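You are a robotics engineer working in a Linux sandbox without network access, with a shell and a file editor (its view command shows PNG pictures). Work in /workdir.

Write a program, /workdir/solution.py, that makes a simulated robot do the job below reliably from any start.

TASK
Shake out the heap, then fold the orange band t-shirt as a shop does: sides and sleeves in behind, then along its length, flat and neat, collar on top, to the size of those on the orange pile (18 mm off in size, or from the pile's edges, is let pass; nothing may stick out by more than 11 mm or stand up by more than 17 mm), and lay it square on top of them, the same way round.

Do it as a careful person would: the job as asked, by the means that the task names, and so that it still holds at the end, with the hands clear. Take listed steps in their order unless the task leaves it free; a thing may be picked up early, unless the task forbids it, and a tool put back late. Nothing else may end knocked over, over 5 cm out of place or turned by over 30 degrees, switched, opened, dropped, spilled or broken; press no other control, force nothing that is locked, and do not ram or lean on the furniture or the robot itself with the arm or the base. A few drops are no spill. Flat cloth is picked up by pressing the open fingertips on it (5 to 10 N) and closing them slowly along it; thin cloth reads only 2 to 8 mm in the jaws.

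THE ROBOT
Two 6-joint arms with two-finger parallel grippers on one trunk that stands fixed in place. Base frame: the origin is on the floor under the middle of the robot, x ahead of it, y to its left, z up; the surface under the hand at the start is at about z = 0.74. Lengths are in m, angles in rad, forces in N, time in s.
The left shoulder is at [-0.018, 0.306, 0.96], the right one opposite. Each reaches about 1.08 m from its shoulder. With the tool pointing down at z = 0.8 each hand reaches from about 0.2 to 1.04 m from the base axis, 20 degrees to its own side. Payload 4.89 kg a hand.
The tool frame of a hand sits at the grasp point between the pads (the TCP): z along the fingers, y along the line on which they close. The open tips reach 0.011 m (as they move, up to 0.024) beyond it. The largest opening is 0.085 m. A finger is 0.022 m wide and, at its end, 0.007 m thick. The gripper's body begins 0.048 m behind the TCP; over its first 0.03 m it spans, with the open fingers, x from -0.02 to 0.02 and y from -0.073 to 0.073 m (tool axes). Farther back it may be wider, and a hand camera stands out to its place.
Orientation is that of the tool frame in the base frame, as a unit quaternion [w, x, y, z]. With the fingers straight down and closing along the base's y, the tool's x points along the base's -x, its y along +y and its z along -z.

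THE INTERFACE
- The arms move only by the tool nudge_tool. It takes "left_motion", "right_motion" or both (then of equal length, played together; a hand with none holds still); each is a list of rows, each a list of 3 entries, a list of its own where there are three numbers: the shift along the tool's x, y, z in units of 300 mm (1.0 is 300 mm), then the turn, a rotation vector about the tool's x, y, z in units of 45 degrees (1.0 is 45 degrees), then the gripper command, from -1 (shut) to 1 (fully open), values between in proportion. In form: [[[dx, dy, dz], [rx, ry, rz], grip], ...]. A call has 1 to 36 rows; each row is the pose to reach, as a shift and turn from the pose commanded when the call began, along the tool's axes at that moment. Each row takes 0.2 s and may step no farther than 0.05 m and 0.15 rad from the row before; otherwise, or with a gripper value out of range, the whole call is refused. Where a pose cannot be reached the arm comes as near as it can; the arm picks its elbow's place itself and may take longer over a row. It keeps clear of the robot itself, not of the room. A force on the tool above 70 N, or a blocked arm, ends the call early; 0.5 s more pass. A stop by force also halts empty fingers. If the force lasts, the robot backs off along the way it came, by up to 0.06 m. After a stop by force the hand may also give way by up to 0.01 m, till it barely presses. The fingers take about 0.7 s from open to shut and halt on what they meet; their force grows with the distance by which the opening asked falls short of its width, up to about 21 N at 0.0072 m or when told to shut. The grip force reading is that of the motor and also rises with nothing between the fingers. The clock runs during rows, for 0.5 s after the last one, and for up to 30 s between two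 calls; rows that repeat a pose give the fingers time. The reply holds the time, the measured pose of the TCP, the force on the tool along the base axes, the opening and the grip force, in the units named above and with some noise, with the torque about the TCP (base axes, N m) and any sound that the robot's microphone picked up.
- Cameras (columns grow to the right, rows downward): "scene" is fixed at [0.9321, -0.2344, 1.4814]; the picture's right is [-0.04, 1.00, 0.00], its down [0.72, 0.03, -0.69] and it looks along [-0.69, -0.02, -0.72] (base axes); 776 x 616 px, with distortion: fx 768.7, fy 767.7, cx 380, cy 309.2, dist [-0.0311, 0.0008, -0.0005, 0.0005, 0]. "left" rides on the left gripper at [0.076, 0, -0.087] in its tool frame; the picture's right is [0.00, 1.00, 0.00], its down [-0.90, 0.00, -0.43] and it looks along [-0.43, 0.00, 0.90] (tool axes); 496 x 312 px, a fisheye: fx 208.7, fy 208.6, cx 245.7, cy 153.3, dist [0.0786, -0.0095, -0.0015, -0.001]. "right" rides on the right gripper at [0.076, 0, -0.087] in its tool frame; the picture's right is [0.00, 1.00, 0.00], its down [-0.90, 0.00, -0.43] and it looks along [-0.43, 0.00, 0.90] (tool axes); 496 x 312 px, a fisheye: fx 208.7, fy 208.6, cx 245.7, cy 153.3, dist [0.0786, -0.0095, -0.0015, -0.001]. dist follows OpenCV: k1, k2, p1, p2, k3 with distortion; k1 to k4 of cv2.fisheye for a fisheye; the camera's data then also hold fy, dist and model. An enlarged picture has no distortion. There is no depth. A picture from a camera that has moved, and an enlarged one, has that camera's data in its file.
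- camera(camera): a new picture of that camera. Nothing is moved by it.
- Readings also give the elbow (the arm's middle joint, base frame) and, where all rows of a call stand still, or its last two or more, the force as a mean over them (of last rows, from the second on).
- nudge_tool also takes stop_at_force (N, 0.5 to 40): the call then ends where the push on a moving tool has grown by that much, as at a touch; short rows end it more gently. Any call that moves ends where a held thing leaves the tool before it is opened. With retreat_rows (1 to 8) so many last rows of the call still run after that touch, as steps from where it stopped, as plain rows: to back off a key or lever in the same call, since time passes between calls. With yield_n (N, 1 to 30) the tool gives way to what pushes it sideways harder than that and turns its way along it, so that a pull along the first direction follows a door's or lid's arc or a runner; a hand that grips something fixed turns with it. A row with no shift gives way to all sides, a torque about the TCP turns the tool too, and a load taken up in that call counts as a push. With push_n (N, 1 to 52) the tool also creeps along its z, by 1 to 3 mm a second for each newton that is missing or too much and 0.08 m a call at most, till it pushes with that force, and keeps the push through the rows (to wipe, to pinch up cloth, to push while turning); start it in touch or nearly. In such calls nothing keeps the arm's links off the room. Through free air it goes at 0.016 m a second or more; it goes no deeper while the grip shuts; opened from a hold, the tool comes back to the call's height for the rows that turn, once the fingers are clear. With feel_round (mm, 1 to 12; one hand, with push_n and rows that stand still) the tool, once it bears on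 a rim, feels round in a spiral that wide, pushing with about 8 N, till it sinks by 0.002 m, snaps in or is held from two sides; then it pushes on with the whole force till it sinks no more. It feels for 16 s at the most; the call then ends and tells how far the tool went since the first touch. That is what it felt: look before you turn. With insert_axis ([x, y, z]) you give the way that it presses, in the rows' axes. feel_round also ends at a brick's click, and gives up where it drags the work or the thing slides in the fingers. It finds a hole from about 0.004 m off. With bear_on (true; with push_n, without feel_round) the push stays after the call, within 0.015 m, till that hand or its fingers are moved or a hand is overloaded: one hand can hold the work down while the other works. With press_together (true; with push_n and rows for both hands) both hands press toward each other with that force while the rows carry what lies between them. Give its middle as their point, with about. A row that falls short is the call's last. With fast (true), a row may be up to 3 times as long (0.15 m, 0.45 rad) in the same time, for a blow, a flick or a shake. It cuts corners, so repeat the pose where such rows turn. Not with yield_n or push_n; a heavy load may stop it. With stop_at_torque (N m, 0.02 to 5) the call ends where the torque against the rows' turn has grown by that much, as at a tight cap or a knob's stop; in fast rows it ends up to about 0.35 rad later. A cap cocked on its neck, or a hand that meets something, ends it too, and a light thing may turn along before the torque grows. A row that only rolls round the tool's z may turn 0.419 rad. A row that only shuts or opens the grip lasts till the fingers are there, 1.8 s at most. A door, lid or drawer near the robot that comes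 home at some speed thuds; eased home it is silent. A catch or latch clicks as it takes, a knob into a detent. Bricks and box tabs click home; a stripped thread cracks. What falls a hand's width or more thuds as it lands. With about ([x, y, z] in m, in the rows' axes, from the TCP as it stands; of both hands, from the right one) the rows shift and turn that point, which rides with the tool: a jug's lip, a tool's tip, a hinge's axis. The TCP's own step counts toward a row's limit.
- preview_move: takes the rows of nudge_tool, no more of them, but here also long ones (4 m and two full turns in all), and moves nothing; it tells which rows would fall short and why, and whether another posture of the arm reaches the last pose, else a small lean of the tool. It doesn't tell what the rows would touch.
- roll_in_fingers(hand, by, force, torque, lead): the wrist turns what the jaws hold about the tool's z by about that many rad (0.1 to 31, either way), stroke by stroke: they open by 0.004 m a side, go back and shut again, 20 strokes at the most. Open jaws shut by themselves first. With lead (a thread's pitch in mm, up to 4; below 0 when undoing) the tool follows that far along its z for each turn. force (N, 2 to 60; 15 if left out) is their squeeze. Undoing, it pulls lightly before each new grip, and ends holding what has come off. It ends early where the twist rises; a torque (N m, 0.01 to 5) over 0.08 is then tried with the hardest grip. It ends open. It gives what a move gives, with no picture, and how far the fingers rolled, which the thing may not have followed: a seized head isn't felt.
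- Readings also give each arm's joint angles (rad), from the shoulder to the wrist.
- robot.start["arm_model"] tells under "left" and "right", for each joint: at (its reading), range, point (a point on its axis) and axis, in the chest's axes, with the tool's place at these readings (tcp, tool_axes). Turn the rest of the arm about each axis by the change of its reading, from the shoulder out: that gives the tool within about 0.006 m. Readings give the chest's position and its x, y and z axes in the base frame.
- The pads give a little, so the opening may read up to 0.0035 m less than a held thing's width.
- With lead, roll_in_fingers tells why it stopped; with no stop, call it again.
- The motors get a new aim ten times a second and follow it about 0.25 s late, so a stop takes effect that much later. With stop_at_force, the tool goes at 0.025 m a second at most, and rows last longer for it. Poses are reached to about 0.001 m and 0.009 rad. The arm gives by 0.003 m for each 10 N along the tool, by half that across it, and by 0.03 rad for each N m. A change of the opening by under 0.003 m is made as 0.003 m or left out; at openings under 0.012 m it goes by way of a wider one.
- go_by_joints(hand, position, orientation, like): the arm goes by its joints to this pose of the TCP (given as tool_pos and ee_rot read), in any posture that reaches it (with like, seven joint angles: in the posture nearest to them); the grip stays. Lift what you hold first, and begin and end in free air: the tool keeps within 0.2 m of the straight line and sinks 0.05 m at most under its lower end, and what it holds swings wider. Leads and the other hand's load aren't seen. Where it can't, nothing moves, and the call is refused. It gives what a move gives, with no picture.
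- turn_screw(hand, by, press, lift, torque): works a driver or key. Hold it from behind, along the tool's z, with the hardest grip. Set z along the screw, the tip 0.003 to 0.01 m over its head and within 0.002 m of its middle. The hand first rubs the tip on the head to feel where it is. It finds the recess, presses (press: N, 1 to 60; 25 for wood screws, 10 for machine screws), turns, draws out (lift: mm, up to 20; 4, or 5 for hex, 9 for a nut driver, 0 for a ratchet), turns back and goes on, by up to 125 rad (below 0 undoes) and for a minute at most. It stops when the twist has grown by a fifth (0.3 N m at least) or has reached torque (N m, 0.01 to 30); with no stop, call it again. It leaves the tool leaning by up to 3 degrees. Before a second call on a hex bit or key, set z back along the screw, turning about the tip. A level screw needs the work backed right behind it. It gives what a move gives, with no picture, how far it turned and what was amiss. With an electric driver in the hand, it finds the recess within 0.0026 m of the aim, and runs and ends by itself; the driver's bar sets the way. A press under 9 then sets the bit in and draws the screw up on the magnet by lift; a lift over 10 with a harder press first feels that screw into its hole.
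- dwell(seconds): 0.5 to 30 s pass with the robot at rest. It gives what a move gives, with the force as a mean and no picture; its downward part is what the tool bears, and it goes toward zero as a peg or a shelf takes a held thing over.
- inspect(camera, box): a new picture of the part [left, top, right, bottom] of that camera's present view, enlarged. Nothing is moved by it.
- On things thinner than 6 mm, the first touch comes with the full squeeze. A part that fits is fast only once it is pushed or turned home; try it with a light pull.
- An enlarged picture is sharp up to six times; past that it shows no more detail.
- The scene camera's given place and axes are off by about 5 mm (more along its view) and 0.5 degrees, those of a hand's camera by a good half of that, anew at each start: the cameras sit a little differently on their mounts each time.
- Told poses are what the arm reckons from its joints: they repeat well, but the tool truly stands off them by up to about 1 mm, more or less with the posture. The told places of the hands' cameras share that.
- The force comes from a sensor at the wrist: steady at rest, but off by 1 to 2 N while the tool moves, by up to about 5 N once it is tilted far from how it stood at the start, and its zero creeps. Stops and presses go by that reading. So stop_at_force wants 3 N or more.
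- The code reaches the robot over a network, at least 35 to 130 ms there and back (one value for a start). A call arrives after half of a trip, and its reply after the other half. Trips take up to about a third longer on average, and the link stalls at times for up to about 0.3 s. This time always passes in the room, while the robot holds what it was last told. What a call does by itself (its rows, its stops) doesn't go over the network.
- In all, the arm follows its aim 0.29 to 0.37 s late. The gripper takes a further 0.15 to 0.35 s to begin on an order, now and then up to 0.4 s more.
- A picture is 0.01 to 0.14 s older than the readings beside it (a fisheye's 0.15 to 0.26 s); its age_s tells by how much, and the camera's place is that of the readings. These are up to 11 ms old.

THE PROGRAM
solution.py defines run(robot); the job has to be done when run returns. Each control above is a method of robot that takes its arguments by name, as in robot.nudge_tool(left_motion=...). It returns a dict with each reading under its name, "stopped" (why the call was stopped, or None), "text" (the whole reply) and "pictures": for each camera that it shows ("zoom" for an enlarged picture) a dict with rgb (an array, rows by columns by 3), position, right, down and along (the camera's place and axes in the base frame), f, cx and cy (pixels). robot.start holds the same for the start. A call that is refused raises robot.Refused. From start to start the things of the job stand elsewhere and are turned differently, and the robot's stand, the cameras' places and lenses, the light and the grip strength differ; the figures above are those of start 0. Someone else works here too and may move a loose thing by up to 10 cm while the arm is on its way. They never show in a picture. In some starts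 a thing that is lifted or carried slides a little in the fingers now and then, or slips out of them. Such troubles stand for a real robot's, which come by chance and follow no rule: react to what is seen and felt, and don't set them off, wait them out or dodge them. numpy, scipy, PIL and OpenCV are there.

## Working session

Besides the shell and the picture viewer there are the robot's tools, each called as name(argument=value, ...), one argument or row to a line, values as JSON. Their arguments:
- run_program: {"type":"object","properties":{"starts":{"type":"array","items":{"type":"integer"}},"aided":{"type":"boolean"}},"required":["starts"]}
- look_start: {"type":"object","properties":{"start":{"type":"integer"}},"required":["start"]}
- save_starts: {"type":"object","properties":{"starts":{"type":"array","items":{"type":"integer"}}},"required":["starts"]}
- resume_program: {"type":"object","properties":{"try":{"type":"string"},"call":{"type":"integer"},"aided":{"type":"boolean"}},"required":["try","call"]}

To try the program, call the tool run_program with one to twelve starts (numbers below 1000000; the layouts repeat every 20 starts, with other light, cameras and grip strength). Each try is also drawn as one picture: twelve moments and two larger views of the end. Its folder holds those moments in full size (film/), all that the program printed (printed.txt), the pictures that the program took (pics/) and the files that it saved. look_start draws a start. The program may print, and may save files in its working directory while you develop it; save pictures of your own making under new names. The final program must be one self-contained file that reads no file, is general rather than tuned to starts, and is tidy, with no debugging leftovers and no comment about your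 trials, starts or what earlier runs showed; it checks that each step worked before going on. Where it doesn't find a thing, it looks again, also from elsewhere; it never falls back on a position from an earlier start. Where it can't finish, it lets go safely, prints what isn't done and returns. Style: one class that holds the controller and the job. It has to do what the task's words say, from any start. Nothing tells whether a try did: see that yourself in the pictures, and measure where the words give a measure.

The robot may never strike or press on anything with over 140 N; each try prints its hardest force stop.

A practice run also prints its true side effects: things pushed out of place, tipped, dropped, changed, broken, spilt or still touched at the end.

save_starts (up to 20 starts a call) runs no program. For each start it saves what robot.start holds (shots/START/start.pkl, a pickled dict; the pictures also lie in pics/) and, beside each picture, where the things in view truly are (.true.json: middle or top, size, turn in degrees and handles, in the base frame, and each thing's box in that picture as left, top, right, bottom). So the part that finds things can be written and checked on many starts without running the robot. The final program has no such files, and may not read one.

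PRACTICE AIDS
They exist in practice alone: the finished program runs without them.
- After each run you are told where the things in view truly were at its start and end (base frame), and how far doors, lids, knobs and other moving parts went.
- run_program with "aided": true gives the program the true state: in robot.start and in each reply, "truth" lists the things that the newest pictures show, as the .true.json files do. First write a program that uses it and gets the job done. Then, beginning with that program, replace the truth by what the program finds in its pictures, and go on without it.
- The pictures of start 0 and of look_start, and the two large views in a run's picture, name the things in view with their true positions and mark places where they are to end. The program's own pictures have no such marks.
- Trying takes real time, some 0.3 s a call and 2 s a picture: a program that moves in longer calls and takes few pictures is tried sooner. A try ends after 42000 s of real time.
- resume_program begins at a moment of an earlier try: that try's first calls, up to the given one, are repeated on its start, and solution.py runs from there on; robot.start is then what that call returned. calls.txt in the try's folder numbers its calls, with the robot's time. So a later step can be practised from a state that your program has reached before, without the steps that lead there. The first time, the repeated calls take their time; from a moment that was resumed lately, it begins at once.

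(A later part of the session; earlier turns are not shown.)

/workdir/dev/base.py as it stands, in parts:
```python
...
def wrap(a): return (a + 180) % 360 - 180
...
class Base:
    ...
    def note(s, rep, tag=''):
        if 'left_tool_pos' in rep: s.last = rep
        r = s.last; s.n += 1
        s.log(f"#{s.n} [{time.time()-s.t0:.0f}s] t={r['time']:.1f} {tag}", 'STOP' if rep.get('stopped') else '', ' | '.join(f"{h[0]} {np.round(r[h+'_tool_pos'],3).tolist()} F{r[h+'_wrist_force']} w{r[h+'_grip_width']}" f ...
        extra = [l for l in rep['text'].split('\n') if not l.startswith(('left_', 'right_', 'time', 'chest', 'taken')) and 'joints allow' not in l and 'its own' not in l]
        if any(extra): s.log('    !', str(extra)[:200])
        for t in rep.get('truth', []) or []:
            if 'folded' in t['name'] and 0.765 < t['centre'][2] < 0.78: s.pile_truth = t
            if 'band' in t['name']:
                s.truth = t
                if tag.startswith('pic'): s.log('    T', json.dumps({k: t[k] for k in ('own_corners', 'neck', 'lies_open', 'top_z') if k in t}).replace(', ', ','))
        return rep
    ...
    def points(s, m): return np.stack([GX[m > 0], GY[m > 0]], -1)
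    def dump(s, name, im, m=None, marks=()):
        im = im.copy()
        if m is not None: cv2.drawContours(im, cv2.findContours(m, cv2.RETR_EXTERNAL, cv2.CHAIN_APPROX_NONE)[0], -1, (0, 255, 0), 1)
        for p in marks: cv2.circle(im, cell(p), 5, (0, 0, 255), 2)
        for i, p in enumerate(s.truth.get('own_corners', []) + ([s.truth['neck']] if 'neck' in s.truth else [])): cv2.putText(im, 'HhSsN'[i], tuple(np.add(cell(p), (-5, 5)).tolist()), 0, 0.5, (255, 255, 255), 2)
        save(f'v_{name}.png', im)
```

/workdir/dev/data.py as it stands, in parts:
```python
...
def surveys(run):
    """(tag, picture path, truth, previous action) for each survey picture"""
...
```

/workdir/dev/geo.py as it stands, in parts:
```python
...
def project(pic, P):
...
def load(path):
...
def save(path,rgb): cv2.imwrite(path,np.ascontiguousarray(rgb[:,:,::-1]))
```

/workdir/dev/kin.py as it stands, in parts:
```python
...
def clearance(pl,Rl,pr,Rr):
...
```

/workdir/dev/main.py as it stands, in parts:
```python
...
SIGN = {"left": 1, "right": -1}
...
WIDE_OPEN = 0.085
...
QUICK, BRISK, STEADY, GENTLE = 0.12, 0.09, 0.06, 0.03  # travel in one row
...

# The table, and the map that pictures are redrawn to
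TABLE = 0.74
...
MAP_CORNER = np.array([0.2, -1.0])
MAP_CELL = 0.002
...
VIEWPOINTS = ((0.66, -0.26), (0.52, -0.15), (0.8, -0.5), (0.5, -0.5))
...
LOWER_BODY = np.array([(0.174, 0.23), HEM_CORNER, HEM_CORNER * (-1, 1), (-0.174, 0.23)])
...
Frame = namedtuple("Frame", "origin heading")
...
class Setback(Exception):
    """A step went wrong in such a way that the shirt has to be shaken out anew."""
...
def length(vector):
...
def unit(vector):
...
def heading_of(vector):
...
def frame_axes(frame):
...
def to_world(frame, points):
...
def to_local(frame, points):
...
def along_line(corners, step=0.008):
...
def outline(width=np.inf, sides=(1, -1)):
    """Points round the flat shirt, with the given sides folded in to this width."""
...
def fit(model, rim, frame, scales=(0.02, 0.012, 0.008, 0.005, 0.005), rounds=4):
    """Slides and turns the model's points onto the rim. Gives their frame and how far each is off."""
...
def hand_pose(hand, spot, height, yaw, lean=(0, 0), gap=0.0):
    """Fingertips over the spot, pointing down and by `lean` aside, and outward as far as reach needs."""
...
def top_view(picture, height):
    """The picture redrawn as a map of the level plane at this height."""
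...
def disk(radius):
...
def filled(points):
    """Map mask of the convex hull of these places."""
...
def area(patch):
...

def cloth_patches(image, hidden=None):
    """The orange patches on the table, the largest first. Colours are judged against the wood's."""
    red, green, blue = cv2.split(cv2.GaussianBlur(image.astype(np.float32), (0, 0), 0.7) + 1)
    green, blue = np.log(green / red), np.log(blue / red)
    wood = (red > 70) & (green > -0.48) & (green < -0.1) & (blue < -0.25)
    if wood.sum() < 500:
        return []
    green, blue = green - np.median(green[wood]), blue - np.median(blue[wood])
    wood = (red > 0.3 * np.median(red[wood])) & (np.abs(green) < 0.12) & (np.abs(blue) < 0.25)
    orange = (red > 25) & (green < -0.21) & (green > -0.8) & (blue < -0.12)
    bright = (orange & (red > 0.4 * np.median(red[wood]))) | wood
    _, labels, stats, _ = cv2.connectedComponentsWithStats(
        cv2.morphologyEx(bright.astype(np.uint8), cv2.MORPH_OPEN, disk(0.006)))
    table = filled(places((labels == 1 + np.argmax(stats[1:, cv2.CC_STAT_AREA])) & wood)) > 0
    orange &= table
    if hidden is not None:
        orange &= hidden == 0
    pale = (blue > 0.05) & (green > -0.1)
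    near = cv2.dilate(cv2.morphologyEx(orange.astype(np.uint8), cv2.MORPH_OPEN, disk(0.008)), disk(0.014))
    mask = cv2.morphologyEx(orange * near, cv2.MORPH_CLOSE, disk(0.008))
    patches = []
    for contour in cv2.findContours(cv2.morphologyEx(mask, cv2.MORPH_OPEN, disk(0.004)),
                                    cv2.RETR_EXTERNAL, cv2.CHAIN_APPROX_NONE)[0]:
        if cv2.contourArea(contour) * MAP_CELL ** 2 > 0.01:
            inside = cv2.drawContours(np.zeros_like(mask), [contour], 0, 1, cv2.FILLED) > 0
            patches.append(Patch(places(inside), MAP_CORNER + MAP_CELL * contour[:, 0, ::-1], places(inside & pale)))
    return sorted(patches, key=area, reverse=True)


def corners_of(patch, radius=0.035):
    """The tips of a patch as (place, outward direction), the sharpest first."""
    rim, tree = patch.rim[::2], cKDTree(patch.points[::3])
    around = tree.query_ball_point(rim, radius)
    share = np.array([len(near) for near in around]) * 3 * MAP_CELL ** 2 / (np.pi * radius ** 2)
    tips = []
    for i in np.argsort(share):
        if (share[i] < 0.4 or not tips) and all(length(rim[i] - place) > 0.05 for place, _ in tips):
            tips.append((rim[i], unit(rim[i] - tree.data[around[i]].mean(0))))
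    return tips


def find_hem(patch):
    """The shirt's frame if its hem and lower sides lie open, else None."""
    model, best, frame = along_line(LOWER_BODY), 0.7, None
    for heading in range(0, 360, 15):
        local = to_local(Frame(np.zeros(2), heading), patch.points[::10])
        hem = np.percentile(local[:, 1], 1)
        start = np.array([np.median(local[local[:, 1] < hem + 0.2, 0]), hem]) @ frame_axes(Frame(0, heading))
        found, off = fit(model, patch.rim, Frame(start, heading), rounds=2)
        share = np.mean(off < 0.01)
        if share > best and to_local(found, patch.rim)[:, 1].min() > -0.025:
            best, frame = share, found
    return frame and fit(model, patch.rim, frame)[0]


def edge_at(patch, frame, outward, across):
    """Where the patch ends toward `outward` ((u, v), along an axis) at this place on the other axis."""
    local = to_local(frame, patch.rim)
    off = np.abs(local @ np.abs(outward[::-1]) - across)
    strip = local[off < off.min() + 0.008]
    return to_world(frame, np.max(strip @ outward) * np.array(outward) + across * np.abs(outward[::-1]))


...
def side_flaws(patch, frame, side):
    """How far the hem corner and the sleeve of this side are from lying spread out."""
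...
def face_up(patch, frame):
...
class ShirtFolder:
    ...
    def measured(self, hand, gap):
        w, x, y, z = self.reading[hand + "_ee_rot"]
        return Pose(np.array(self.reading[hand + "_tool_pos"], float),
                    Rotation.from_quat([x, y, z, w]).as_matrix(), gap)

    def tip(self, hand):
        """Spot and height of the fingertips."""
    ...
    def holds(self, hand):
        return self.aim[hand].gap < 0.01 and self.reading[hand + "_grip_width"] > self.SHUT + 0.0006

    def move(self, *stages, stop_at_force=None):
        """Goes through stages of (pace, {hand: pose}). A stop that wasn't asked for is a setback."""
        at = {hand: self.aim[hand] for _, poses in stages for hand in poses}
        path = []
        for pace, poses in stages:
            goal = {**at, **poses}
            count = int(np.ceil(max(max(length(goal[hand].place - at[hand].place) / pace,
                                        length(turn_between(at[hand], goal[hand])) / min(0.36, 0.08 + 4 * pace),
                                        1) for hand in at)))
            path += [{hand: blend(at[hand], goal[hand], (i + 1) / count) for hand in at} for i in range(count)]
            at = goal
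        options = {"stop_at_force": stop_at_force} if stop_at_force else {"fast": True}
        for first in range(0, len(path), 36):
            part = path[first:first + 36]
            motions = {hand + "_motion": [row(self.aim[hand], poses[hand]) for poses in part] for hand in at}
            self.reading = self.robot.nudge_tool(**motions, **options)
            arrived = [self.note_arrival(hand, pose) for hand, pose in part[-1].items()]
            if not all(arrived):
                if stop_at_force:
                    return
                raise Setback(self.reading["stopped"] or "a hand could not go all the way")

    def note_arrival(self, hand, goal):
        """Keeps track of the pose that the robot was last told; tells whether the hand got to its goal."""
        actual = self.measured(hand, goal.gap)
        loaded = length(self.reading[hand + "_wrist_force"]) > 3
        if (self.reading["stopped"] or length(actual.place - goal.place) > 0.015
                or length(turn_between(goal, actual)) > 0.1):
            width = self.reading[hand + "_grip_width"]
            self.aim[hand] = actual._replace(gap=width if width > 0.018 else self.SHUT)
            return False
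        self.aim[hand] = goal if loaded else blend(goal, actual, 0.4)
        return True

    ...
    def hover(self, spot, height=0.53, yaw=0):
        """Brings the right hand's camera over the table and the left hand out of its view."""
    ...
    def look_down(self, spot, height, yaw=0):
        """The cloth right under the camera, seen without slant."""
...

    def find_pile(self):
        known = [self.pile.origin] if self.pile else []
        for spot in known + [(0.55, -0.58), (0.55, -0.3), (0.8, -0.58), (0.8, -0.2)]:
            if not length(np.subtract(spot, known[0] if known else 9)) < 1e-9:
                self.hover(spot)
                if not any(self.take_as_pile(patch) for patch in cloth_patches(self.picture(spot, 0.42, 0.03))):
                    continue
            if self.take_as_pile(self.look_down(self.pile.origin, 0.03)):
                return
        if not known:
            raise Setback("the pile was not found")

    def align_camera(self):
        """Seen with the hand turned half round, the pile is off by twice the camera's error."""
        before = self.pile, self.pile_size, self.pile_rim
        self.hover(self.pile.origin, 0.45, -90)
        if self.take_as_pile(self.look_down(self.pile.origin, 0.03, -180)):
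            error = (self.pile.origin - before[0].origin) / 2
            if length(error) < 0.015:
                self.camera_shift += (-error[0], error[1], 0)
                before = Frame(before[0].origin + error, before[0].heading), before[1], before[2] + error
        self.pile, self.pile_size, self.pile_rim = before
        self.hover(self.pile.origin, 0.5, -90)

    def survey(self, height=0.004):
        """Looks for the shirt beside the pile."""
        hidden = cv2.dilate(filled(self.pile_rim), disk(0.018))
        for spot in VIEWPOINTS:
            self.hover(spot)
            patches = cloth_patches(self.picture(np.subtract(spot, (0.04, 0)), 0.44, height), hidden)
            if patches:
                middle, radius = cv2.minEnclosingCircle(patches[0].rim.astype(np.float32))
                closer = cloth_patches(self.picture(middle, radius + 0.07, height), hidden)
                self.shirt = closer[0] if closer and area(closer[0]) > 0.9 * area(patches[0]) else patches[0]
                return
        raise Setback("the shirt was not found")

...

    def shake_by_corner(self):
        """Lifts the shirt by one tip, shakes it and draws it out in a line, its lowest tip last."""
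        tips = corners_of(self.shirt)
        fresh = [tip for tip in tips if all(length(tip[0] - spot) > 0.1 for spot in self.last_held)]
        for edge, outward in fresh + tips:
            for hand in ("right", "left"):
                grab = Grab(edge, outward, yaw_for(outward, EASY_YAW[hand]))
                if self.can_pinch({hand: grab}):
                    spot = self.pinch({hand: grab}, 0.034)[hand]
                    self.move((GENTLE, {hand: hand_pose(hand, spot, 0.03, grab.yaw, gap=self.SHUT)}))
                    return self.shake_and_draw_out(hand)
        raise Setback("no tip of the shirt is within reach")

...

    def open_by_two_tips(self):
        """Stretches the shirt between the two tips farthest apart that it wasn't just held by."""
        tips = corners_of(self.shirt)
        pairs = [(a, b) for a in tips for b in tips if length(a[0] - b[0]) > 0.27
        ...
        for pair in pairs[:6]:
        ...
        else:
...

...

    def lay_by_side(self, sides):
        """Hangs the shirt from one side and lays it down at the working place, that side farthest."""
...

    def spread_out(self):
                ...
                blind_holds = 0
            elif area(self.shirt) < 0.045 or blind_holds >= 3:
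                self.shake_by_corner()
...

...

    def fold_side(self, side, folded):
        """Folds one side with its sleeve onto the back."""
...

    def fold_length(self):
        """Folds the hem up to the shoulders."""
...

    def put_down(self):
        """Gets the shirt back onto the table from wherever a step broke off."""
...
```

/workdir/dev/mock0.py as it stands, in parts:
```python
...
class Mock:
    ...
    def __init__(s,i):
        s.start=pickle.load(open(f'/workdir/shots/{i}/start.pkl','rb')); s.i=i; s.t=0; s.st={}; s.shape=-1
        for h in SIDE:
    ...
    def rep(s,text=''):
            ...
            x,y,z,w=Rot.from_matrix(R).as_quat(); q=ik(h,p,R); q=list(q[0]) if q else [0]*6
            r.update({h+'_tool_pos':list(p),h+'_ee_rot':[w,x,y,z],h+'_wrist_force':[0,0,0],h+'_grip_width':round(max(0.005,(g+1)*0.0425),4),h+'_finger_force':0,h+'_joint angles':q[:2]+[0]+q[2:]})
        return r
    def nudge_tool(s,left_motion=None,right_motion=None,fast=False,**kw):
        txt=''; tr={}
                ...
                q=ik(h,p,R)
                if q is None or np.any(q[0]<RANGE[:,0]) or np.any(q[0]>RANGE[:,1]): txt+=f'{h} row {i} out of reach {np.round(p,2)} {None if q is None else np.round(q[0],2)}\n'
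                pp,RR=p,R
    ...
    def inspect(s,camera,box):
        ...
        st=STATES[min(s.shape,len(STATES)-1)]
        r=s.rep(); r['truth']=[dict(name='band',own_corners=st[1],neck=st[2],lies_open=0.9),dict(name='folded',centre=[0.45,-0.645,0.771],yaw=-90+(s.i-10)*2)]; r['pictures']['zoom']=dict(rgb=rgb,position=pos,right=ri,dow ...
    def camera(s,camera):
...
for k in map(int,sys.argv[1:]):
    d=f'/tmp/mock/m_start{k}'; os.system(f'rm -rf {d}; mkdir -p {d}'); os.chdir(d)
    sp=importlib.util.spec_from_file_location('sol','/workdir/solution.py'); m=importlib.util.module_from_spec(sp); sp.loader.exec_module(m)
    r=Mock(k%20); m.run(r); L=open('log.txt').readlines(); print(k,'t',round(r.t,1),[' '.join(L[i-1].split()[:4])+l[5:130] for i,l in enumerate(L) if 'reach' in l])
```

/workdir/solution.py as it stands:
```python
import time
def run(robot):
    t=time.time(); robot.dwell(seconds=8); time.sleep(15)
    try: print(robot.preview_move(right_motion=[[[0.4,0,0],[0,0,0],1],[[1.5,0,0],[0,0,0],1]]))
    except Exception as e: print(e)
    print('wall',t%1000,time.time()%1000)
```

View /workdir/dev/o.png

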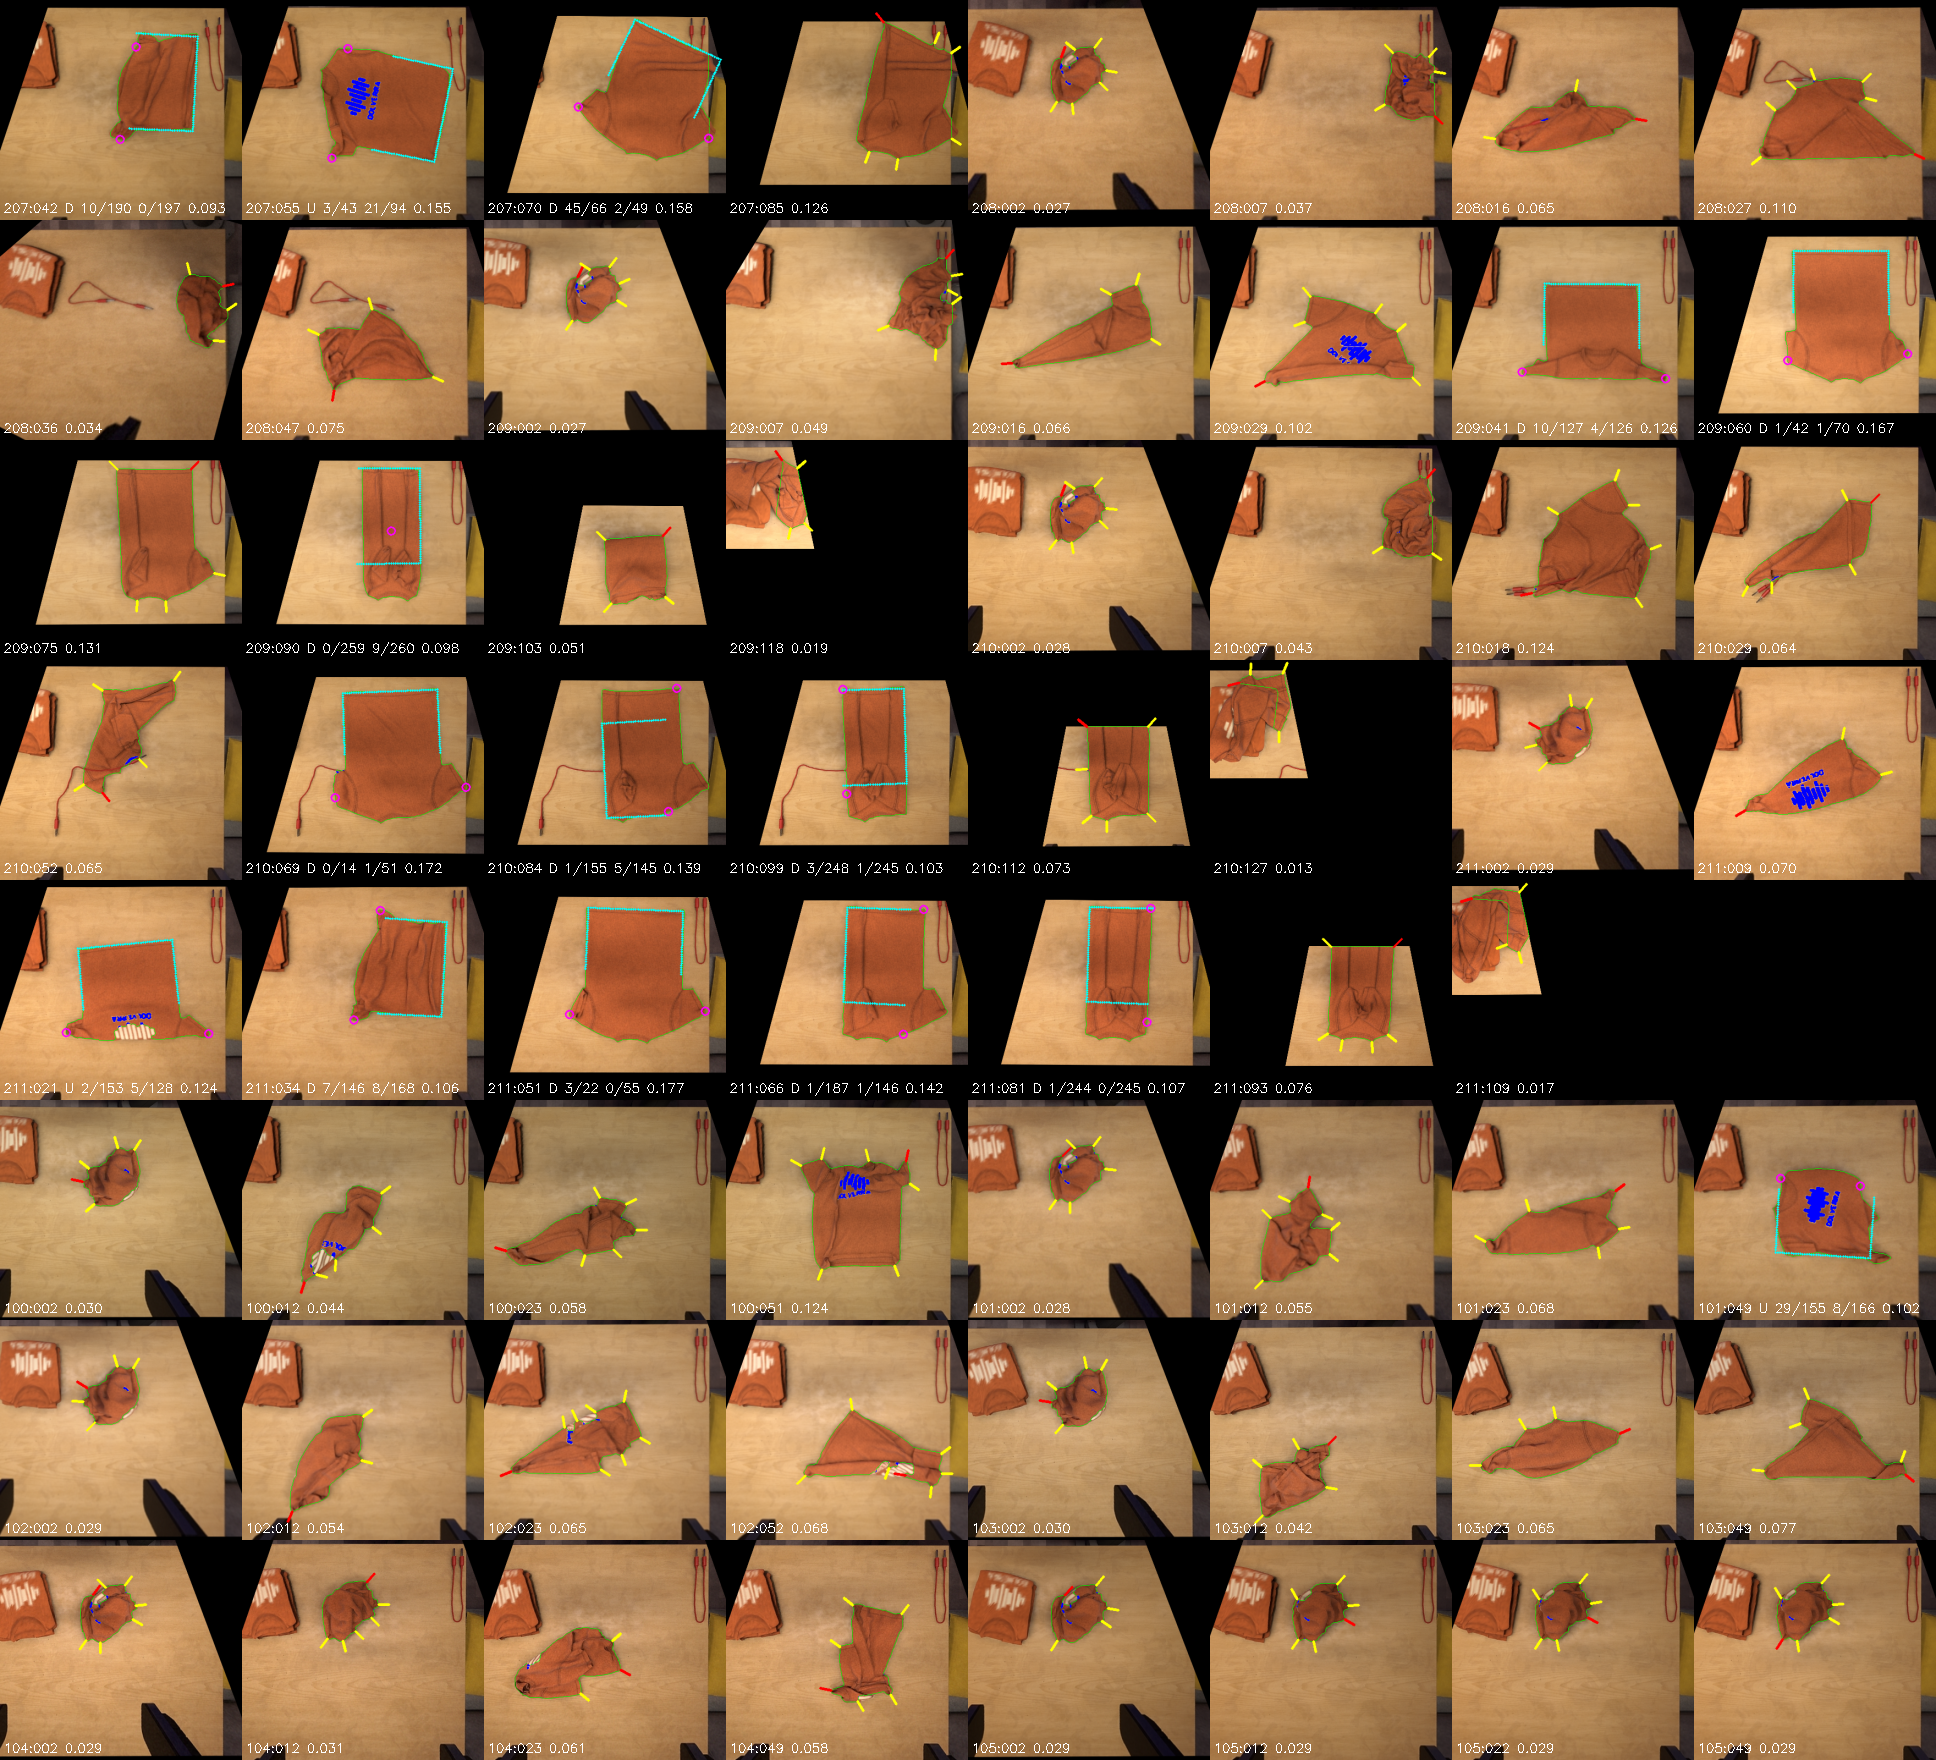

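```bash
cd /workdir; python3 - <<'E'
s=open('dev/main.py').read()
s=s.replace('''    pale = (blue > 0.05) & (green > -0.1)
''','''    pale = (blue > 0.05) & (green > -0.1)
    white = pale & (blue > 0.15) & (red > 0.92 * np.median(red[wood]))
''').replace("cv2.morphologyEx(orange * near,","cv2.morphologyEx((orange | white) * near,")
s=s.replace('''def corners_of(patch, radius=0.035):''','''def corners_of(patch, radius=0.04):''')
s=s.replace('''    rim, tree = patch.rim[::2], cKDTree(patch.points[::3])
''','''    hull = cv2.convexHull(patch.rim.astype(np.float32))
    rim = np.array([place for place in patch.rim if cv2.pointPolygonTest(hull, tuple(place), True) < 0.004])
    tree = cKDTree(patch.points[::3])
''')
a=s.index("def find_hem"); b=s.index("def edge_at")
s=s[:a]+'''def find_hem(patch):
    """The shirt's frame if its hem and lower sides lie open, else None. Wrinkles may narrow it a little."""
    best, frame = 0.68, None
    for heading in range(0, 360, 15):
        axes = frame_axes(Frame(0, heading))
        u, v = axes @ patch.points[::10].T
        hem = np.percentile(v, 1)
        start = Frame((np.median(u[v < hem + 0.2]), hem) @ axes, heading)
        for narrowed in (1, 0.93):
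            model = along_line(LOWER_BODY * (narrowed, 1), 0.012)
            found, off = fit(model, patch.rim, start, rounds=2)
            sides = [np.mean(off[(model[:, 0] * side > 0) & (model[:, 1] > 0)] < 0.01) for side in (1, -1)]
            share = np.mean(off < 0.01) * narrowed
            if share > best and min(sides) > 0.35 and to_local(found, patch.rim)[:, 1].min() > -0.025:
                best, frame = share, fit(model, patch.rim, found)[0]
    return frame


'''+s[b:]
open('dev/main.py','w').write(s)
E
cat > /tmp/t.py <<'E'
import sys,time,numpy as np,cv2; sys.path.insert(0,'/workdir/dev')
from main import *; from geo import load,save; from data import surveys
import glob,json
for run in('004','005'):
  for tag,path,T,act in surveys(run):
    p=load(path)
    if p['position'][2]<1.2 or act in('side','length','place') and 0: continue
    for f in glob.glob(f'/workdir/shots/{int(tag[:3])%20}/pics/*true.json'):
        for t in json.load(open(f))['things']:
            if 'folded' in t['name']: pile=Frame(np.array(t['centre'][:2]),t['yaw']+90)
    hid=cv2.dilate(filled(to_world(pile,[(.112,.125),(-.112,.125),(-.112,-.125),(.112,-.125)])),disk(0.022))
    P=cloth_patches(top_view(p,0.004),hid); K=np.array(T['own_corners'])[:,:2]
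    if tag.endswith('002'): print(tag[:3],[int(1000*length(K[2]-e)) for e,o in corners_of(P[0])][:4],end=' ')
    elif P and area(P[0])>0.09:
        t0=time.time(); F=find_hem(P[0]); d=int(1000*length(K[0]-K[1]))
        print(f'\n{tag} {act} {d}',F and int(1000*length(F.origin-(K[0]+K[1])/2)),end=' ')
print(time.time()-t0)
E
python3 /tmp/t.py | tr '\n' ';'
```

```text
100 [44, 210, 167, 89] ;100:051 lay2 246 259 101 [192, 216, 10, 85] ;101:049 lay2 295 181 102 [50, 210, 81, 124] 103 [52, 207, 89, 118] 104 [198, 220, 90, 208] 105 [188, 83, 203, 20] 106 [191, 214, 80, 205] 107 [195, 87, 207, 10] 108 [188, 209, 86, 20] 109 [189, 201, 85, 16] 110 [182, 210, 81, 22] 111 [56, 205, 83, 16] ;111:049 lay2 274 None 200 [209, 82, 46, 116] ;200:019 lay2 339 12 ;200:032 lay2 318 3 201 [82, 16, 205, 184] ;201:018 lay2 121 None ;201:030 lay2 336 5 ;201:043 lay2 329 9 ;201:059  337 4 ;201:075 side 212 None ;201:090 side 210 None 202 [212, 79, 54, 174] 203 [40, 91, 208, 10] ;203:019 lay2 332 11 ;203:032 lay2 298 3 204 [187, 87, 200, 16] ;204:051 lay2 329 7 ;204:064 lay2 299 4 205 [14, 208, 84, 49] ;205:031 lay2 339 7 ;205:046  338 10 ;205:062 side 199 None ;205:077 side 101 None 206 [209, 78, 13, 183] ;206:029 lay2 325 18 ;206:051 lay2 331 30 ;206:064 lay2 326 3 207 [190, 81, 208, 12] ;207:029 lay2 339 2 ;207:042 lay2 339 24 ;207:055 lay2 312 16 ;207:070  321 10 ;207:085 side 296 None 208 [78, 16, 207, 181] ;208:027 lay2 282 None 209 [190, 80, 208, 11] ;209:029 lay2 283 None ;209:041 lay2 332 7 ;209:060  352 7 ;209:075 side 217 None ;209:090 side 103 None 210 [208, 14, 80, 170] ;210:018 lay2 60 None ;210:069  347 2 ;210:084 side 231 None ;210:099 side 119 None 211 [213, 82, 50, 178] ;211:021 lay2 336 4 ;211:034 lay2 329 8 ;211:051  351 6 ;211:066 side 211 None ;211:081 side 103 None 0.12790155410766602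;
```

```bash
cd /workdir; python3 - <<'E'
s=open('dev/main.py').read()
s=s.replace('''        tips = corners_of(self.shirt)
        fresh = [tip for tip in tips if all(length(tip[0] - spot) > 0.1 for spot in self.last_held)]
        for edge, outward in fresh + tips:
''','''        tips = corners_of(self.shirt)
        if self.last_held:
            tips.sort(key=lambda tip: -length(tip[0] - self.last_held).min())
        for edge, outward in tips:
''')
s=s.replace('''            elif area(self.shirt) < 0.045 or blind_holds >= 3:''','''            elif blind_holds >= 3 or (area(self.shirt) < 0.08 and enclosing(self.shirt)[1] < 0.24):''')
s=s.replace('''middle, radius = cv2.minEnclosingCircle(patches[0].rim.astype(np.float32))''','''middle, radius = enclosing(patches[0])''')
s=s.replace('''def cloth_patches(''','''def enclosing(patch):
    """Middle and radius of the smallest circle round a patch."""
    return cv2.minEnclosingCircle(patch.rim.astype(np.float32))


def cloth_patches(''')
a=s.index("    def find_pile(self)"); b=s.index("    def align_camera")
s=s[:a]+'''    def find_pile(self):
        """Measures the pile from straight above, searching the table if it isn't where it was."""
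        if self.pile and self.take_as_pile(self.look_down(self.pile.origin, 0.03)):
            return
        for spot in ((0.52, -0.55),) + VIEWPOINTS:
            self.hover(spot)
            if any(self.take_as_pile(patch) for patch in cloth_patches(self.picture(spot, 0.42, 0.03))):
                self.take_as_pile(self.look_down(self.pile.origin, 0.03))
                return
        raise Setback("the pile was not found")

'''+s[b:]
open('dev/main.py','w').write(s)
E
cat > dev/wrap.py <<'E'


# ======================= dev wrapper
import os, sys, json
sys.path.insert(0, '/workdir/dev')
from geo import save
class Tap:
    def __init__(s, r, d): s.r, s.d, s.start, s.Refused, s.n, s.t0 = r, d, r.start, r.Refused, 0, time.time(); s.truth = {}; s.pile = None; s.t = 0
    def __getattr__(s, name):
        def call(**kw):
            f = sys._getframe(1); who = []
            while f and len(who) < 3:
                if f.f_code.co_name not in ('move', 'wrapped', 'run', '<lambda>', '<genexpr>', '<listcomp>'): who.append(f.f_code.co_name)
                f = f.f_back
            r = getattr(s.r, name)(**kw); s.n += 1; s.t = r.get('time', s.t)
            n = len(kw.get('left_motion') or kw.get('right_motion') or [])
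            hs = ' | '.join(f"{h[0]} {np.round(r[h+'_tool_pos'],3).tolist()} F{r[h+'_wrist_force']} w{r[h+'_grip_width']}" for h in SIGN if h + '_motion' in kw and h + '_tool_pos' in r and name == 'nudge_tool').replace(', ', ',')
            s.d.log(f"#{s.n} [{time.time()-s.t0:.0f}] t={s.t:.1f} {name[:4]} {'<'.join(who[:2])}({n})", 'STOP' if r.get('stopped') else '', hs)
            extra = [l for l in r['text'].split('\n') if any(w in l for w in ('short', 'stopped', 'out of reach', 'left the', 'sound', 'heard', 'thud'))]
            if extra: s.d.log('    !', str(extra)[:330])
            for t in r.get('truth', []) or []:
                if 'folded' in t['name'] and t['centre'][2] > 0.762: s.pile = t
                if 'band' in t['name']: s.truth = t
            if name == 'inspect': s.pic = r['pictures']['zoom']
            return r
        return call
class Done(Exception): pass
class Dev(ShirtFolder):
    LIMIT = 200; STRICT = False
    def __init__(s, robot):
        s.f = open('log.txt', 'a'); s.k = int(''.join(c for c in os.getcwd().split('start')[-1].split('_')[0] if c.isdigit()) or 0); s.m = 0; s.act = 'start'
        super().__init__(Tap(robot, s))
    def log(s, *a): print(*a, file=s.f, flush=True)
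    def require(s, ok, why):
        if not ok: s.log('    CHECK FAILED', why)
        if s.STRICT: super().require(ok, why)
    def picture(s, *a):
        s.im = super().picture(*a); return s.im
    def dump(s, name, patch):
        im = s.im.copy(); px = lambda p: tuple(int(v) for v in ((np.asarray(p[:2]) - MAP_CORNER) / MAP_CELL)[::-1]); T = s.robot.truth
        if patch is not None: cv2.polylines(im, [np.array([px(p) for p in patch.rim], np.int32)], True, (0, 255, 0))
        for i, p in enumerate(T.get('own_corners', []) + ([T['neck']] if 'neck' in T else [])): cv2.putText(im, 'HhSsN'[i], tuple(np.add(px(p), (-5, 5)).tolist()), 0, 0.5, (255, 255, 255), 2)
        cv2.putText(im, f"{s.act} {T.get('top_z', '')}", (250, 410), 0, 0.8, (255, 255, 0), 2); save(f'v_{name}.png', im)
        s.log('    ==', name, s.act, 'pic', s.robot.n, patch and round(area(patch), 4), json.dumps({k: T[k] for k in ('own_corners', 'neck', 'lies_open', 'top_z', 'corners') if k in T}).replace(', ', ','))
    def survey(s, *a):
        super().survey(*a); s.dump(str(s.m), s.shirt); s.m += 1
        if s.act in ('lay_by_side', 'open_by_two_tips') and area(s.shirt) > 0.09:
            F = find_hem(s.shirt)
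            if F: s.log('    hem', np.round(F.origin, 3), round(F.heading), 'UP' if face_up(s.shirt, F) else 'down', [np.round(1000 * np.array(side_flaws(s.shirt, F, k))).tolist() for k in (1, -1)])
        if s.robot.t > s.LIMIT: raise Done
    def take_as_pile(s, patch):
        ok = super().take_as_pile(patch); t = s.robot.pile
        if ok and t: s.log('    pile', np.round(1000 * to_local(Frame(np.array(t['centre'][:2]), t['yaw'] + 90), s.pile.origin)), round(s.pile.heading - t['yaw'] - 90, 1), np.round(s.pile_size, 3), 'shift', np.round(s.camera_shift, 4))
        return ok
    def put_down(s): s.log('    SETBACK', s.reading['stopped']); s.act = 'put_down'; super().put_down()
    def oblique(s, c, d):
        d = unit(d); s.move((QUICK, {'right': hand_pose('right', np.array(c[:2]) - 0.17 * d, 0.13, heading_of(d), 45 * d, WIDE_OPEN)})); s.picture(c[:2], 0.19, c[2]); save(f'v_o{s.m}.png', s.robot.pic['rgb']); s.m += 1
    def scene(s, c, radius, name):
        from geo import project
        p = s.robot.start['pictures'].get('scene')
        if p is None: return
        u, v = project(p, np.array(c)); k = p['f'] * radius / length(np.array(c) - p['position']); H, W = p['rgb'].shape[:2]
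        box = [int(x) for x in (max(u - k, 0), max(v - k, 0), min(u + k, W - 1), min(v + k, H - 1))]
        if box[2] - box[0] > 40 and box[3] - box[1] > 40: s.robot.inspect(camera='scene', box=box); save(f'v_{name}.png', s.robot.pic['rgb'])
    def still_holding(s, hands):
        if s.act == 'stack':
            s.h = getattr(s, 'h', 0) + 1; s.scene((s.aim['left'].place + s.aim['right'].place) / 2 - (0, 0, 0.08), 0.25, f'h{s.h}'); s.log('    held', json.dumps(s.robot.truth).replace(', ', ','))
        super().still_holding(hands)
    def stack(s):
        s.act = 'stack'; super().stack(); s.dump('P', s.shirt); t = s.robot.pile; T = s.robot.truth
        if t and T:
            F = Frame(np.array(t['centre'][:2]), t['yaw'] + 90)
            s.log('    RESULT', np.round(1000 * to_local(F, np.array(T['corners'])[:, :2])).astype(int).tolist(), 'top', round(T['top_z'] - 0.781, 3), 'neck', np.round(1000 * to_local(F, np.array(T['neck'][:2]))))
        save('v_top.png', s.robot.pic['rgb']); s.m = 90
        s.oblique((*s.pile.origin, 0.04), (0, -1))
for name in ('shake_by_corner', 'open_by_two_tips', 'lay_by_side', 'fold_side', 'fold_length'):
    def make(name):
        def wrapped(s, *a): s.act = name; return getattr(ShirtFolder, name)(s, *a)
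        return wrapped
    setattr(Dev, name, make(name))
def run(robot):
    d = Dev(robot); v = variant(d, d.k % 100) or {}; d.__dict__.update(v); d.log('cfg', v)
    try: d.run()
    except Done: d.log('    TIME UP')
E
cat > dev/v1.py <<'E'
def variant(d, k):
    return dict(BITE=(0.024, 0.03)[k % 2], SHUT=(0, 0, 0.002)[k % 3], FOLD_LEAN=(0, 25)[k // 2 % 2], SWEEP=(0.03, 0)[k // 6 % 2], SLEEVE_FLAW=0.036,
                EDGE_BITE=(0.035, 0.048)[k // 3 % 2], EDGE_STEP=(0.004, 0.007)[k % 2], LAY_LEAN=(10, 30)[k // 2 % 2])
E
cat > dev/mk.sh <<'E'
#!/bin/bash
cd /workdir; cat dev/main.py dev/wrap.py "$@" > solution.py; python3 -m py_compile solution.py; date
E
cat > dev/mock.py <<'E'
import sys, os, pickle, json, glob, numpy as np, cv2, importlib.util
from scipy.spatial.transform import Rotation as Rot
sys.path.insert(0,'/workdir/dev')
from geo import *; from kin import *
import main as M
class Refused(Exception): pass
def W(o,h,P): return M.to_world(M.Frame(np.array(o),h),P)
SL=np.array([(.172,0),(.174,.27),(.275,.31),(.275,.335),(.1,.35)]); SL=np.vstack([SL,SL[::-1]*(-1,1)])
PR=np.array([(.07,.235),(.07,.3),(-.07,.3),(-.07,.235)])
def states(i):
    o=(0.65,-0.015); up=i%2
    S=[([(0.41,-0.26),(0.49,-0.43),(0.62,-0.39),(0.56,-0.24)],None),([(0.92,-0.45),(0.5,-0.3),(0.4,-0.2),(0.55,-0.15)],None),
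     (W((0.8,-0.27),-15,[(.28,0),(-.28,0),(-.1,-.33),(.02,-.26)]),None),(W((0.481,-0.185),-15,SL),W((0.481,-0.185),-15,PR) if up else None)]
    if i%3==0: S+=[(W(o,-90,M.SHIRT),W(o,-90,PR))]
    S+=[(W(o,-90,M.SHIRT),None),(W(o,-90,M.outline(0.21,(1,))),None),(W(o,-90,M.outline(0.21)),None),(W(o,-90,np.maximum(M.outline(0.21),(-1,0.227))),None),(np.zeros((3,2)),None)]
    return S
class Mock:
    Refused=Refused
    def __init__(s,i):
        s.start=pickle.load(open(f'/workdir/shots/{i}/start.pkl','rb')); s.i=i; s.t=0; s.st={}; s.shape=0; s.S=states(i); s.rec=[]; s.shut=False
        for f in glob.glob(f'/workdir/shots/{i}/pics/*true.json'):
            for t in json.load(open(f))['things']:
                if 'folded' in t['name'] and t['centre'][2]>0.76: s.pile=t
        for h in SIDE:
            w,x,y,z=s.start[h+'_ee_rot']; s.st[h]=[np.array(s.start[h+'_tool_pos']),Rot.from_quat([x,y,z,w]).as_matrix(),1.0]
    def rep(s,text=''):
        r=dict(time=s.t,stopped=None,text=text,pictures={},truth=[s.pile])
        for h,(p,R,g) in s.st.items():
            x,y,z,w=Rot.from_matrix(R).as_quat()
            r.update({h+'_tool_pos':list(p),h+'_ee_rot':[w,x,y,z],h+'_wrist_force':[0,0,0],h+'_grip_width':round(max(0.005,(g+1)*0.0425),4),h+'_finger_force':0})
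        return r
    def check(s,ms,fast,long=False):
        txt=''; tr={}
        for h,m in ms.items():
            if m is None: continue
            assert 1<=len(m)<=36; p0,R0,_=s.st[h]; pp,RR=p0,R0; tr[h]=[]
            for i,(d,r,g) in enumerate(m):
                p=p0+R0@np.array(d)*0.3; R=R0@Rot.from_rotvec(np.array(r)*np.pi/4).as_matrix(); k=3 if fast else 1
                assert long or np.linalg.norm(p-pp)<=0.05*k and Rot.from_matrix(RR.T@R).magnitude()<=0.15*k and -1<=g<=1,(h,i)
                q=ik(h,p,R)
                if q is None or np.any(q[0]<RANGE[:,0]) or np.any(q[0]>RANGE[:,1]): txt+=f'{h} row {i} would fall short {np.round(p,2)} {None if q is None else np.round(q[0],2)};'
                pp,RR=p,R; tr[h].append([p,R,g]); n=len(m)
        both=[{h:tr[h][i] if h in tr else s.st[h] for h in SIDE} for i in range(n)]
        cl=[clearance(*b['left'][:2],*b['right'][:2]) for b in both]
        if min(cl)<0.012: txt+=f'would fall short: clearance {min(cl):.3f} row {np.argmin(cl)}'
        return txt,both
    def preview_move(s,left_motion=None,right_motion=None): return dict(text=s.check(dict(left=left_motion,right=right_motion),0,1)[0])
    def nudge_tool(s,left_motion=None,right_motion=None,fast=False,**kw):
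        txt,both=s.check(dict(left=left_motion,right=right_motion),fast)
        if kw.get('stop_at_force'): both=both[:len(both)//3]; txt=''
        s.st=dict(both[-1]); s.t+=len(both)*0.2+0.6; s.rec.append((sys._getframe(3).f_code.co_name+'<'+sys._getframe(4).f_code.co_name,both)); shut=any(v[2]<-0.8 for v in s.st.values())
        if s.shut and not shut: s.shape+=1
        s.shut=shut; r=s.rep(txt); r['stopped']='force' if kw.get('stop_at_force') else None; return r
    def tex(s,pile):
        im=np.full((550,600,3),(210,165,105),np.uint8); c=lambda P:np.array([[(y+1)/0.002,(x-0.15)/0.002] for x,y in P],np.int32); t=s.pile
        a,b=s.S[min(s.shape,len(s.S)-1)] if not pile else (W(t['centre'][:2],t['yaw']+90,[(.107,.12),(-.107,.12),(-.107,-.12),(.107,-.12)]),W(t['centre'][:2],t['yaw']+90,PR-(0,.33)))
        cv2.fillPoly(im,[c(a)],(190,95,45))
        if b is not None: cv2.fillPoly(im,[c(b)],(230,210,170))
        return im
    def inspect(s,camera,box):
        if camera=='scene': r=s.rep(); r['pictures']['zoom']=s.start['pictures']['scene']; return r
        assert 0<=box[0]<box[2]<=496 and 0<=box[1]<box[3]<=312,box
        p,R,_=s.st[camera]; ax=np.array([[0,1,0],[-0.903,0,-0.43],[-0.43,0,0.903]])@R.T; pos=p+R@[0.076,0,-0.087]
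        u,v=(box[0]+box[2])/2-246,(box[1]+box[3])/2-154; r=np.hypot(u,v)+1e-9; t=r/212
        al=np.array([np.sin(t)*u/r,np.sin(t)*v/r,np.cos(t)])@ax; ri=np.cross(ax[1],al); ri/=np.linalg.norm(ri); dn=np.cross(al,ri)
        f=248/np.tan(max(box[2]-box[0],box[3]-box[1])/2/210); U,V=np.meshgrid(np.arange(496.)-248,np.arange(496.)-248); D=U[...,None]/f*ri+V[...,None]/f*dn+al; ims=[]
        for pile,z in ((0,0.745),(1,0.77)):
            P=pos+R@[0.003,-0.004,0]+D*((z-pos[2])/D[...,2])[...,None]; ims.append(cv2.remap(s.tex(pile),((P[...,1]+1)/0.002).astype('f4'),((P[...,0]-0.15)/0.002).astype('f4'),1))
        rgb=np.where((ims[1][...,1:2]!=165),ims[1],ims[0])
        r=s.rep(); r['pictures']['zoom']=dict(rgb=rgb,position=pos,right=ri,down=dn,along=al,f=f,cx=248,cy=248); return r
for k in map(int,sys.argv[1:]):
    d=f'/tmp/mock/m_start{k}'; os.system(f'rm -rf {d}; mkdir -p {d}'); os.chdir(d)
    sp=importlib.util.spec_from_file_location('sol','/workdir/solution.py'); m=importlib.util.module_from_spec(sp); sp.loader.exec_module(m)
    r=Mock(k%20); m.run(r); pickle.dump(r.rec,open('rec.pkl','wb')); L=open('log.txt').readlines()
    print(k,'t',round(r.t,1),''.join({'shake_by_corner':'1','open_by_two_tips':'2','lay_by_side':'S','fold_side':'f','fold_length':'L','stack':'P'}.get(l.split()[2],'.') for l in L if '==' in l),[' '.join(L[i-1].split()[3:5])+l[5:150] for i,l in enumerate(L) if 'short' in l or 'FAIL' in l])
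E
./dev/mk.sh dev/v1.py; python3 dev/mock.py 300 301 302 303 305 306 309 313; grep pile /tmp/mock/m_start301/log.txt | grep -v '#'
```

```text
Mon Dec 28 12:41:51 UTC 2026
300 t 139.8 .122SSffLP ["nudg hover<survey(8) ['left row 0 would fall short [ 0.87 -0.02  0.87] None;would fall short: clearance -1.000 row 0']\n", "nudg let_go<fold_length(6) ['left row 2 would fall short [ 0.56 -0.45  0.79] None;left row 3 would fall short [ 0.56 -0.45  0.79] None;left row 4 would fall short [ 0.56 -", "nudg hover<survey(7) ['left row 0 would fall short [ 0.56 -0.45  0.89] None;would fall short: clearance -1.000 row 0']\n", "nudg stack<stack(15) ['would fall short: clearance -0.052 row 14']\n", "nudg let_go<stack(7) ['would fall short: clearance -0.099 row 6']\n", "nudg hover<look_down(9) ['would fall short: clearance -0.097 row 0']\n"]
301 t 124.2 .122SffLP ["nudg hover<survey(8) ['left row 0 would fall short [ 0.87 -0.02  0.87] None;would fall short: clearance -1.000 row 0']\n", "nudg hover<survey(6) ['left row 0 would fall short [ 0.86 -0.04  0.87] None;would fall short: clearance -1.000 row 0']\n", "nudg let_go<fold_length(6) ['left row 2 would fall short [ 0.56 -0.44  0.79] None;left row 3 would fall short [ 0.56 -0.45  0.79] None;left row 4 would fall short [ 0.56 -", "nudg hover<survey(7) ['left row 0 would fall short [ 0.56 -0.45  0.89] None;would fall short: clearance -1.000 row 0']\n", "nudg stack<stack(15) ['would fall short: clearance -0.051 row 14']\n", "nudg let_go<stack(7) ['would fall short: clearance -0.093 row 5']\n", "nudg hover<look_down(8) ['would fall short: clearance -0.089 row 0']\n"]
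302 t 123.8 .122SffLP ["nudg hover<survey(8) ['left row 0 would fall short [ 0.87 -0.02  0.87] None;would fall short: clearance -1.000 row 0']\n", "nudg let_go<fold_length(6) ['left row 2 would fall short [ 0.56 -0.45  0.79] None;left row 3 would fall short [ 0.56 -0.45  0.79] None;left row 4 would fall short [ 0.56 -", "nudg hover<survey(7) ['left row 0 would fall short [ 0.56 -0.45  0.89] None;would fall short: clearance -1.000 row 0']\n", "nudg stack<stack(15) ['would fall short: clearance -0.100 row 14']\n", "nudg let_go<stack(7) ['would fall short: clearance -0.101 row 0']\n", "nudg hover<look_down(8) ['would fall short: clearance -0.088 row 1']\n"]
303 t 138.8 .122SSffLP ["nudg hover<survey(8) ['left row 0 would fall short [ 0.87 -0.02  0.87] None;would fall short: clearance -1.000 row 0']\n", "nudg hover<survey(6) ['left row 0 would fall short [ 0.86 -0.04  0.87] None;would fall short: clearance -1.000 row 0']\n", "nudg let_go<fold_length(6) ['left row 2 would fall short [ 0.56 -0.44  0.79] None;left row 3 would fall short [ 0.56 -0.45  0.79] None;left row 4 would fall short [ 0.56 -", "nudg hover<survey(7) ['left row 0 would fall short [ 0.56 -0.45  0.89] None;would fall short: clearance -1.000 row 0']\n", "nudg stack<stack(14) ['would fall short: clearance -0.071 row 11']\n", "nudg let_go<stack(7) ['left row 5 would fall short [ 0.3  -0.59  0.83] None;would fall short: clearance -1.000 row 5']\n", "nudg hover<look_down(8) ['would fall short: clearance -0.092 row 1']\n"]
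305 t 123.4 .122SffLP ["nudg hover<survey(8) ['left row 0 would fall short [ 0.87 -0.02  0.87] None;would fall short: clearance -1.000 row 0']\n", "nudg hover<survey(6) ['left row 0 would fall short [ 0.86 -0.04  0.87] None;would fall short: clearance -1.000 row 0']\n", "nudg let_go<fold_length(6) ['left row 2 would fall short [ 0.56 -0.44  0.79] None;left row 3 would fall short [ 0.56 -0.45  0.79] None;left row 4 would fall short [ 0.56 -", "nudg hover<survey(7) ['left row 0 would fall short [ 0.56 -0.45  0.89] None;would fall short: clearance -1.000 row 0']\n"]
306 t 137.2 .122SSffLP ["nudg hover<survey(8) ['left row 0 would fall short [ 0.87 -0.02  0.87] None;would fall short: clearance -1.000 row 0']\n", "nudg let_go<fold_length(6) ['left row 2 would fall short [ 0.56 -0.45  0.79] None;left row 3 would fall short [ 0.56 -0.45  0.79] None;left row 4 would fall short [ 0.56 -", "nudg hover<survey(7) ['left row 0 would fall short [ 0.56 -0.45  0.89] None;would fall short: clearance -1.000 row 0']\n", "nudg stack<stack(15) ['would fall short: clearance 0.002 row 14']\n", "nudg let_go<stack(7) ['would fall short: clearance -0.038 row 6']\n", "nudg hover<look_down(7) ['would fall short: clearance -0.048 row 0']\n"]
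309 t 137.6 .122SSffLP ["nudg hover<survey(8) ['left row 0 would fall short [ 0.87 -0.02  0.87] None;would fall short: clearance -1.000 row 0']\n", "nudg hover<survey(6) ['left row 0 would fall short [ 0.86 -0.04  0.87] None;would fall short: clearance -1.000 row 0']\n", "nudg let_go<fold_length(6) ['left row 2 would fall short [ 0.56 -0.44  0.79] None;left row 3 would fall short [ 0.56 -0.45  0.79] None;left row 4 would fall short [ 0.56 -", "nudg hover<survey(7) ['left row 0 would fall short [ 0.56 -0.45  0.89] None;would fall short: clearance -1.000 row 0']\n", "nudg stack<stack(14) ['would fall short: clearance -0.031 row 13']\n", "nudg let_go<stack(7) ['would fall short: clearance -0.065 row 5']\n", "nudg hover<look_down(8) ['would fall short: clearance -0.063 row 0']\n"]
Setback: the pile was not found
Setback: the shirt was not found
Setback: the shirt was not found
Setback: the shirt was not found
Setback: the shirt was not found
Setback: the shirt was not found
Setback: the shirt was not found
Setback: the shirt was not found
Setback: the shirt was not found
Setback: the shirt was not found
Setback: the shirt was not found
Setback: the shirt was not found
The shirt is not folded on the pile.
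313 t 176.6 .122SffL. ["nudg hover<survey(8) ['left row 0 would fall short [ 0.87 -0.02  0.87] None;would fall short: clearance -1.000 row 0']\n", "nudg hover<survey(6) ['left row 0 would fall short [ 0.86 -0.04  0.87] None;would fall short: clearance -1.000 row 0']\n", "nudg let_go<lay_by_side(8) ['left row 6 would fall short [ 0.87 -0.03  0.77] None;left row 7 would fall short [ 0.87 -0.03  0.8 ] None;would fall short: clearance -1.000 r", "nudg hover<survey(6) ['left row 0 would fall short [ 0.87 -0.03  0.87] None;right row 0 would fall short [ 0.97 -0.36  0.87] None;would fall short: clearance -1.000 ", "nudg let_go<fold_length(6) ['left row 2 would fall short [ 0.56 -0.44  0.79] None;left row 3 would fall short [ 0.56 -0.45  0.79] None;left row 4 would fall short [ 0.56 -", "nudg hover<survey(7) ['left row 0 would fall short [ 0.56 -0.45  0.89] None;would fall short: clearance -1.000 row 0']\n"]
    pile [3. 2.] -0.3 [0.215 0.242] shift [0. 0. 0.]
    pile [3. 2.] -0.3 [0.215 0.242] shift [0. 0. 0.]
    pile [-4. -5.] -0.3 [0.215 0.242] shift [0. 0. 0.]
    pile [-1. -1.] -0.3 [0.215 0.243] shift [ 0.003 -0.004  0.   ]
```

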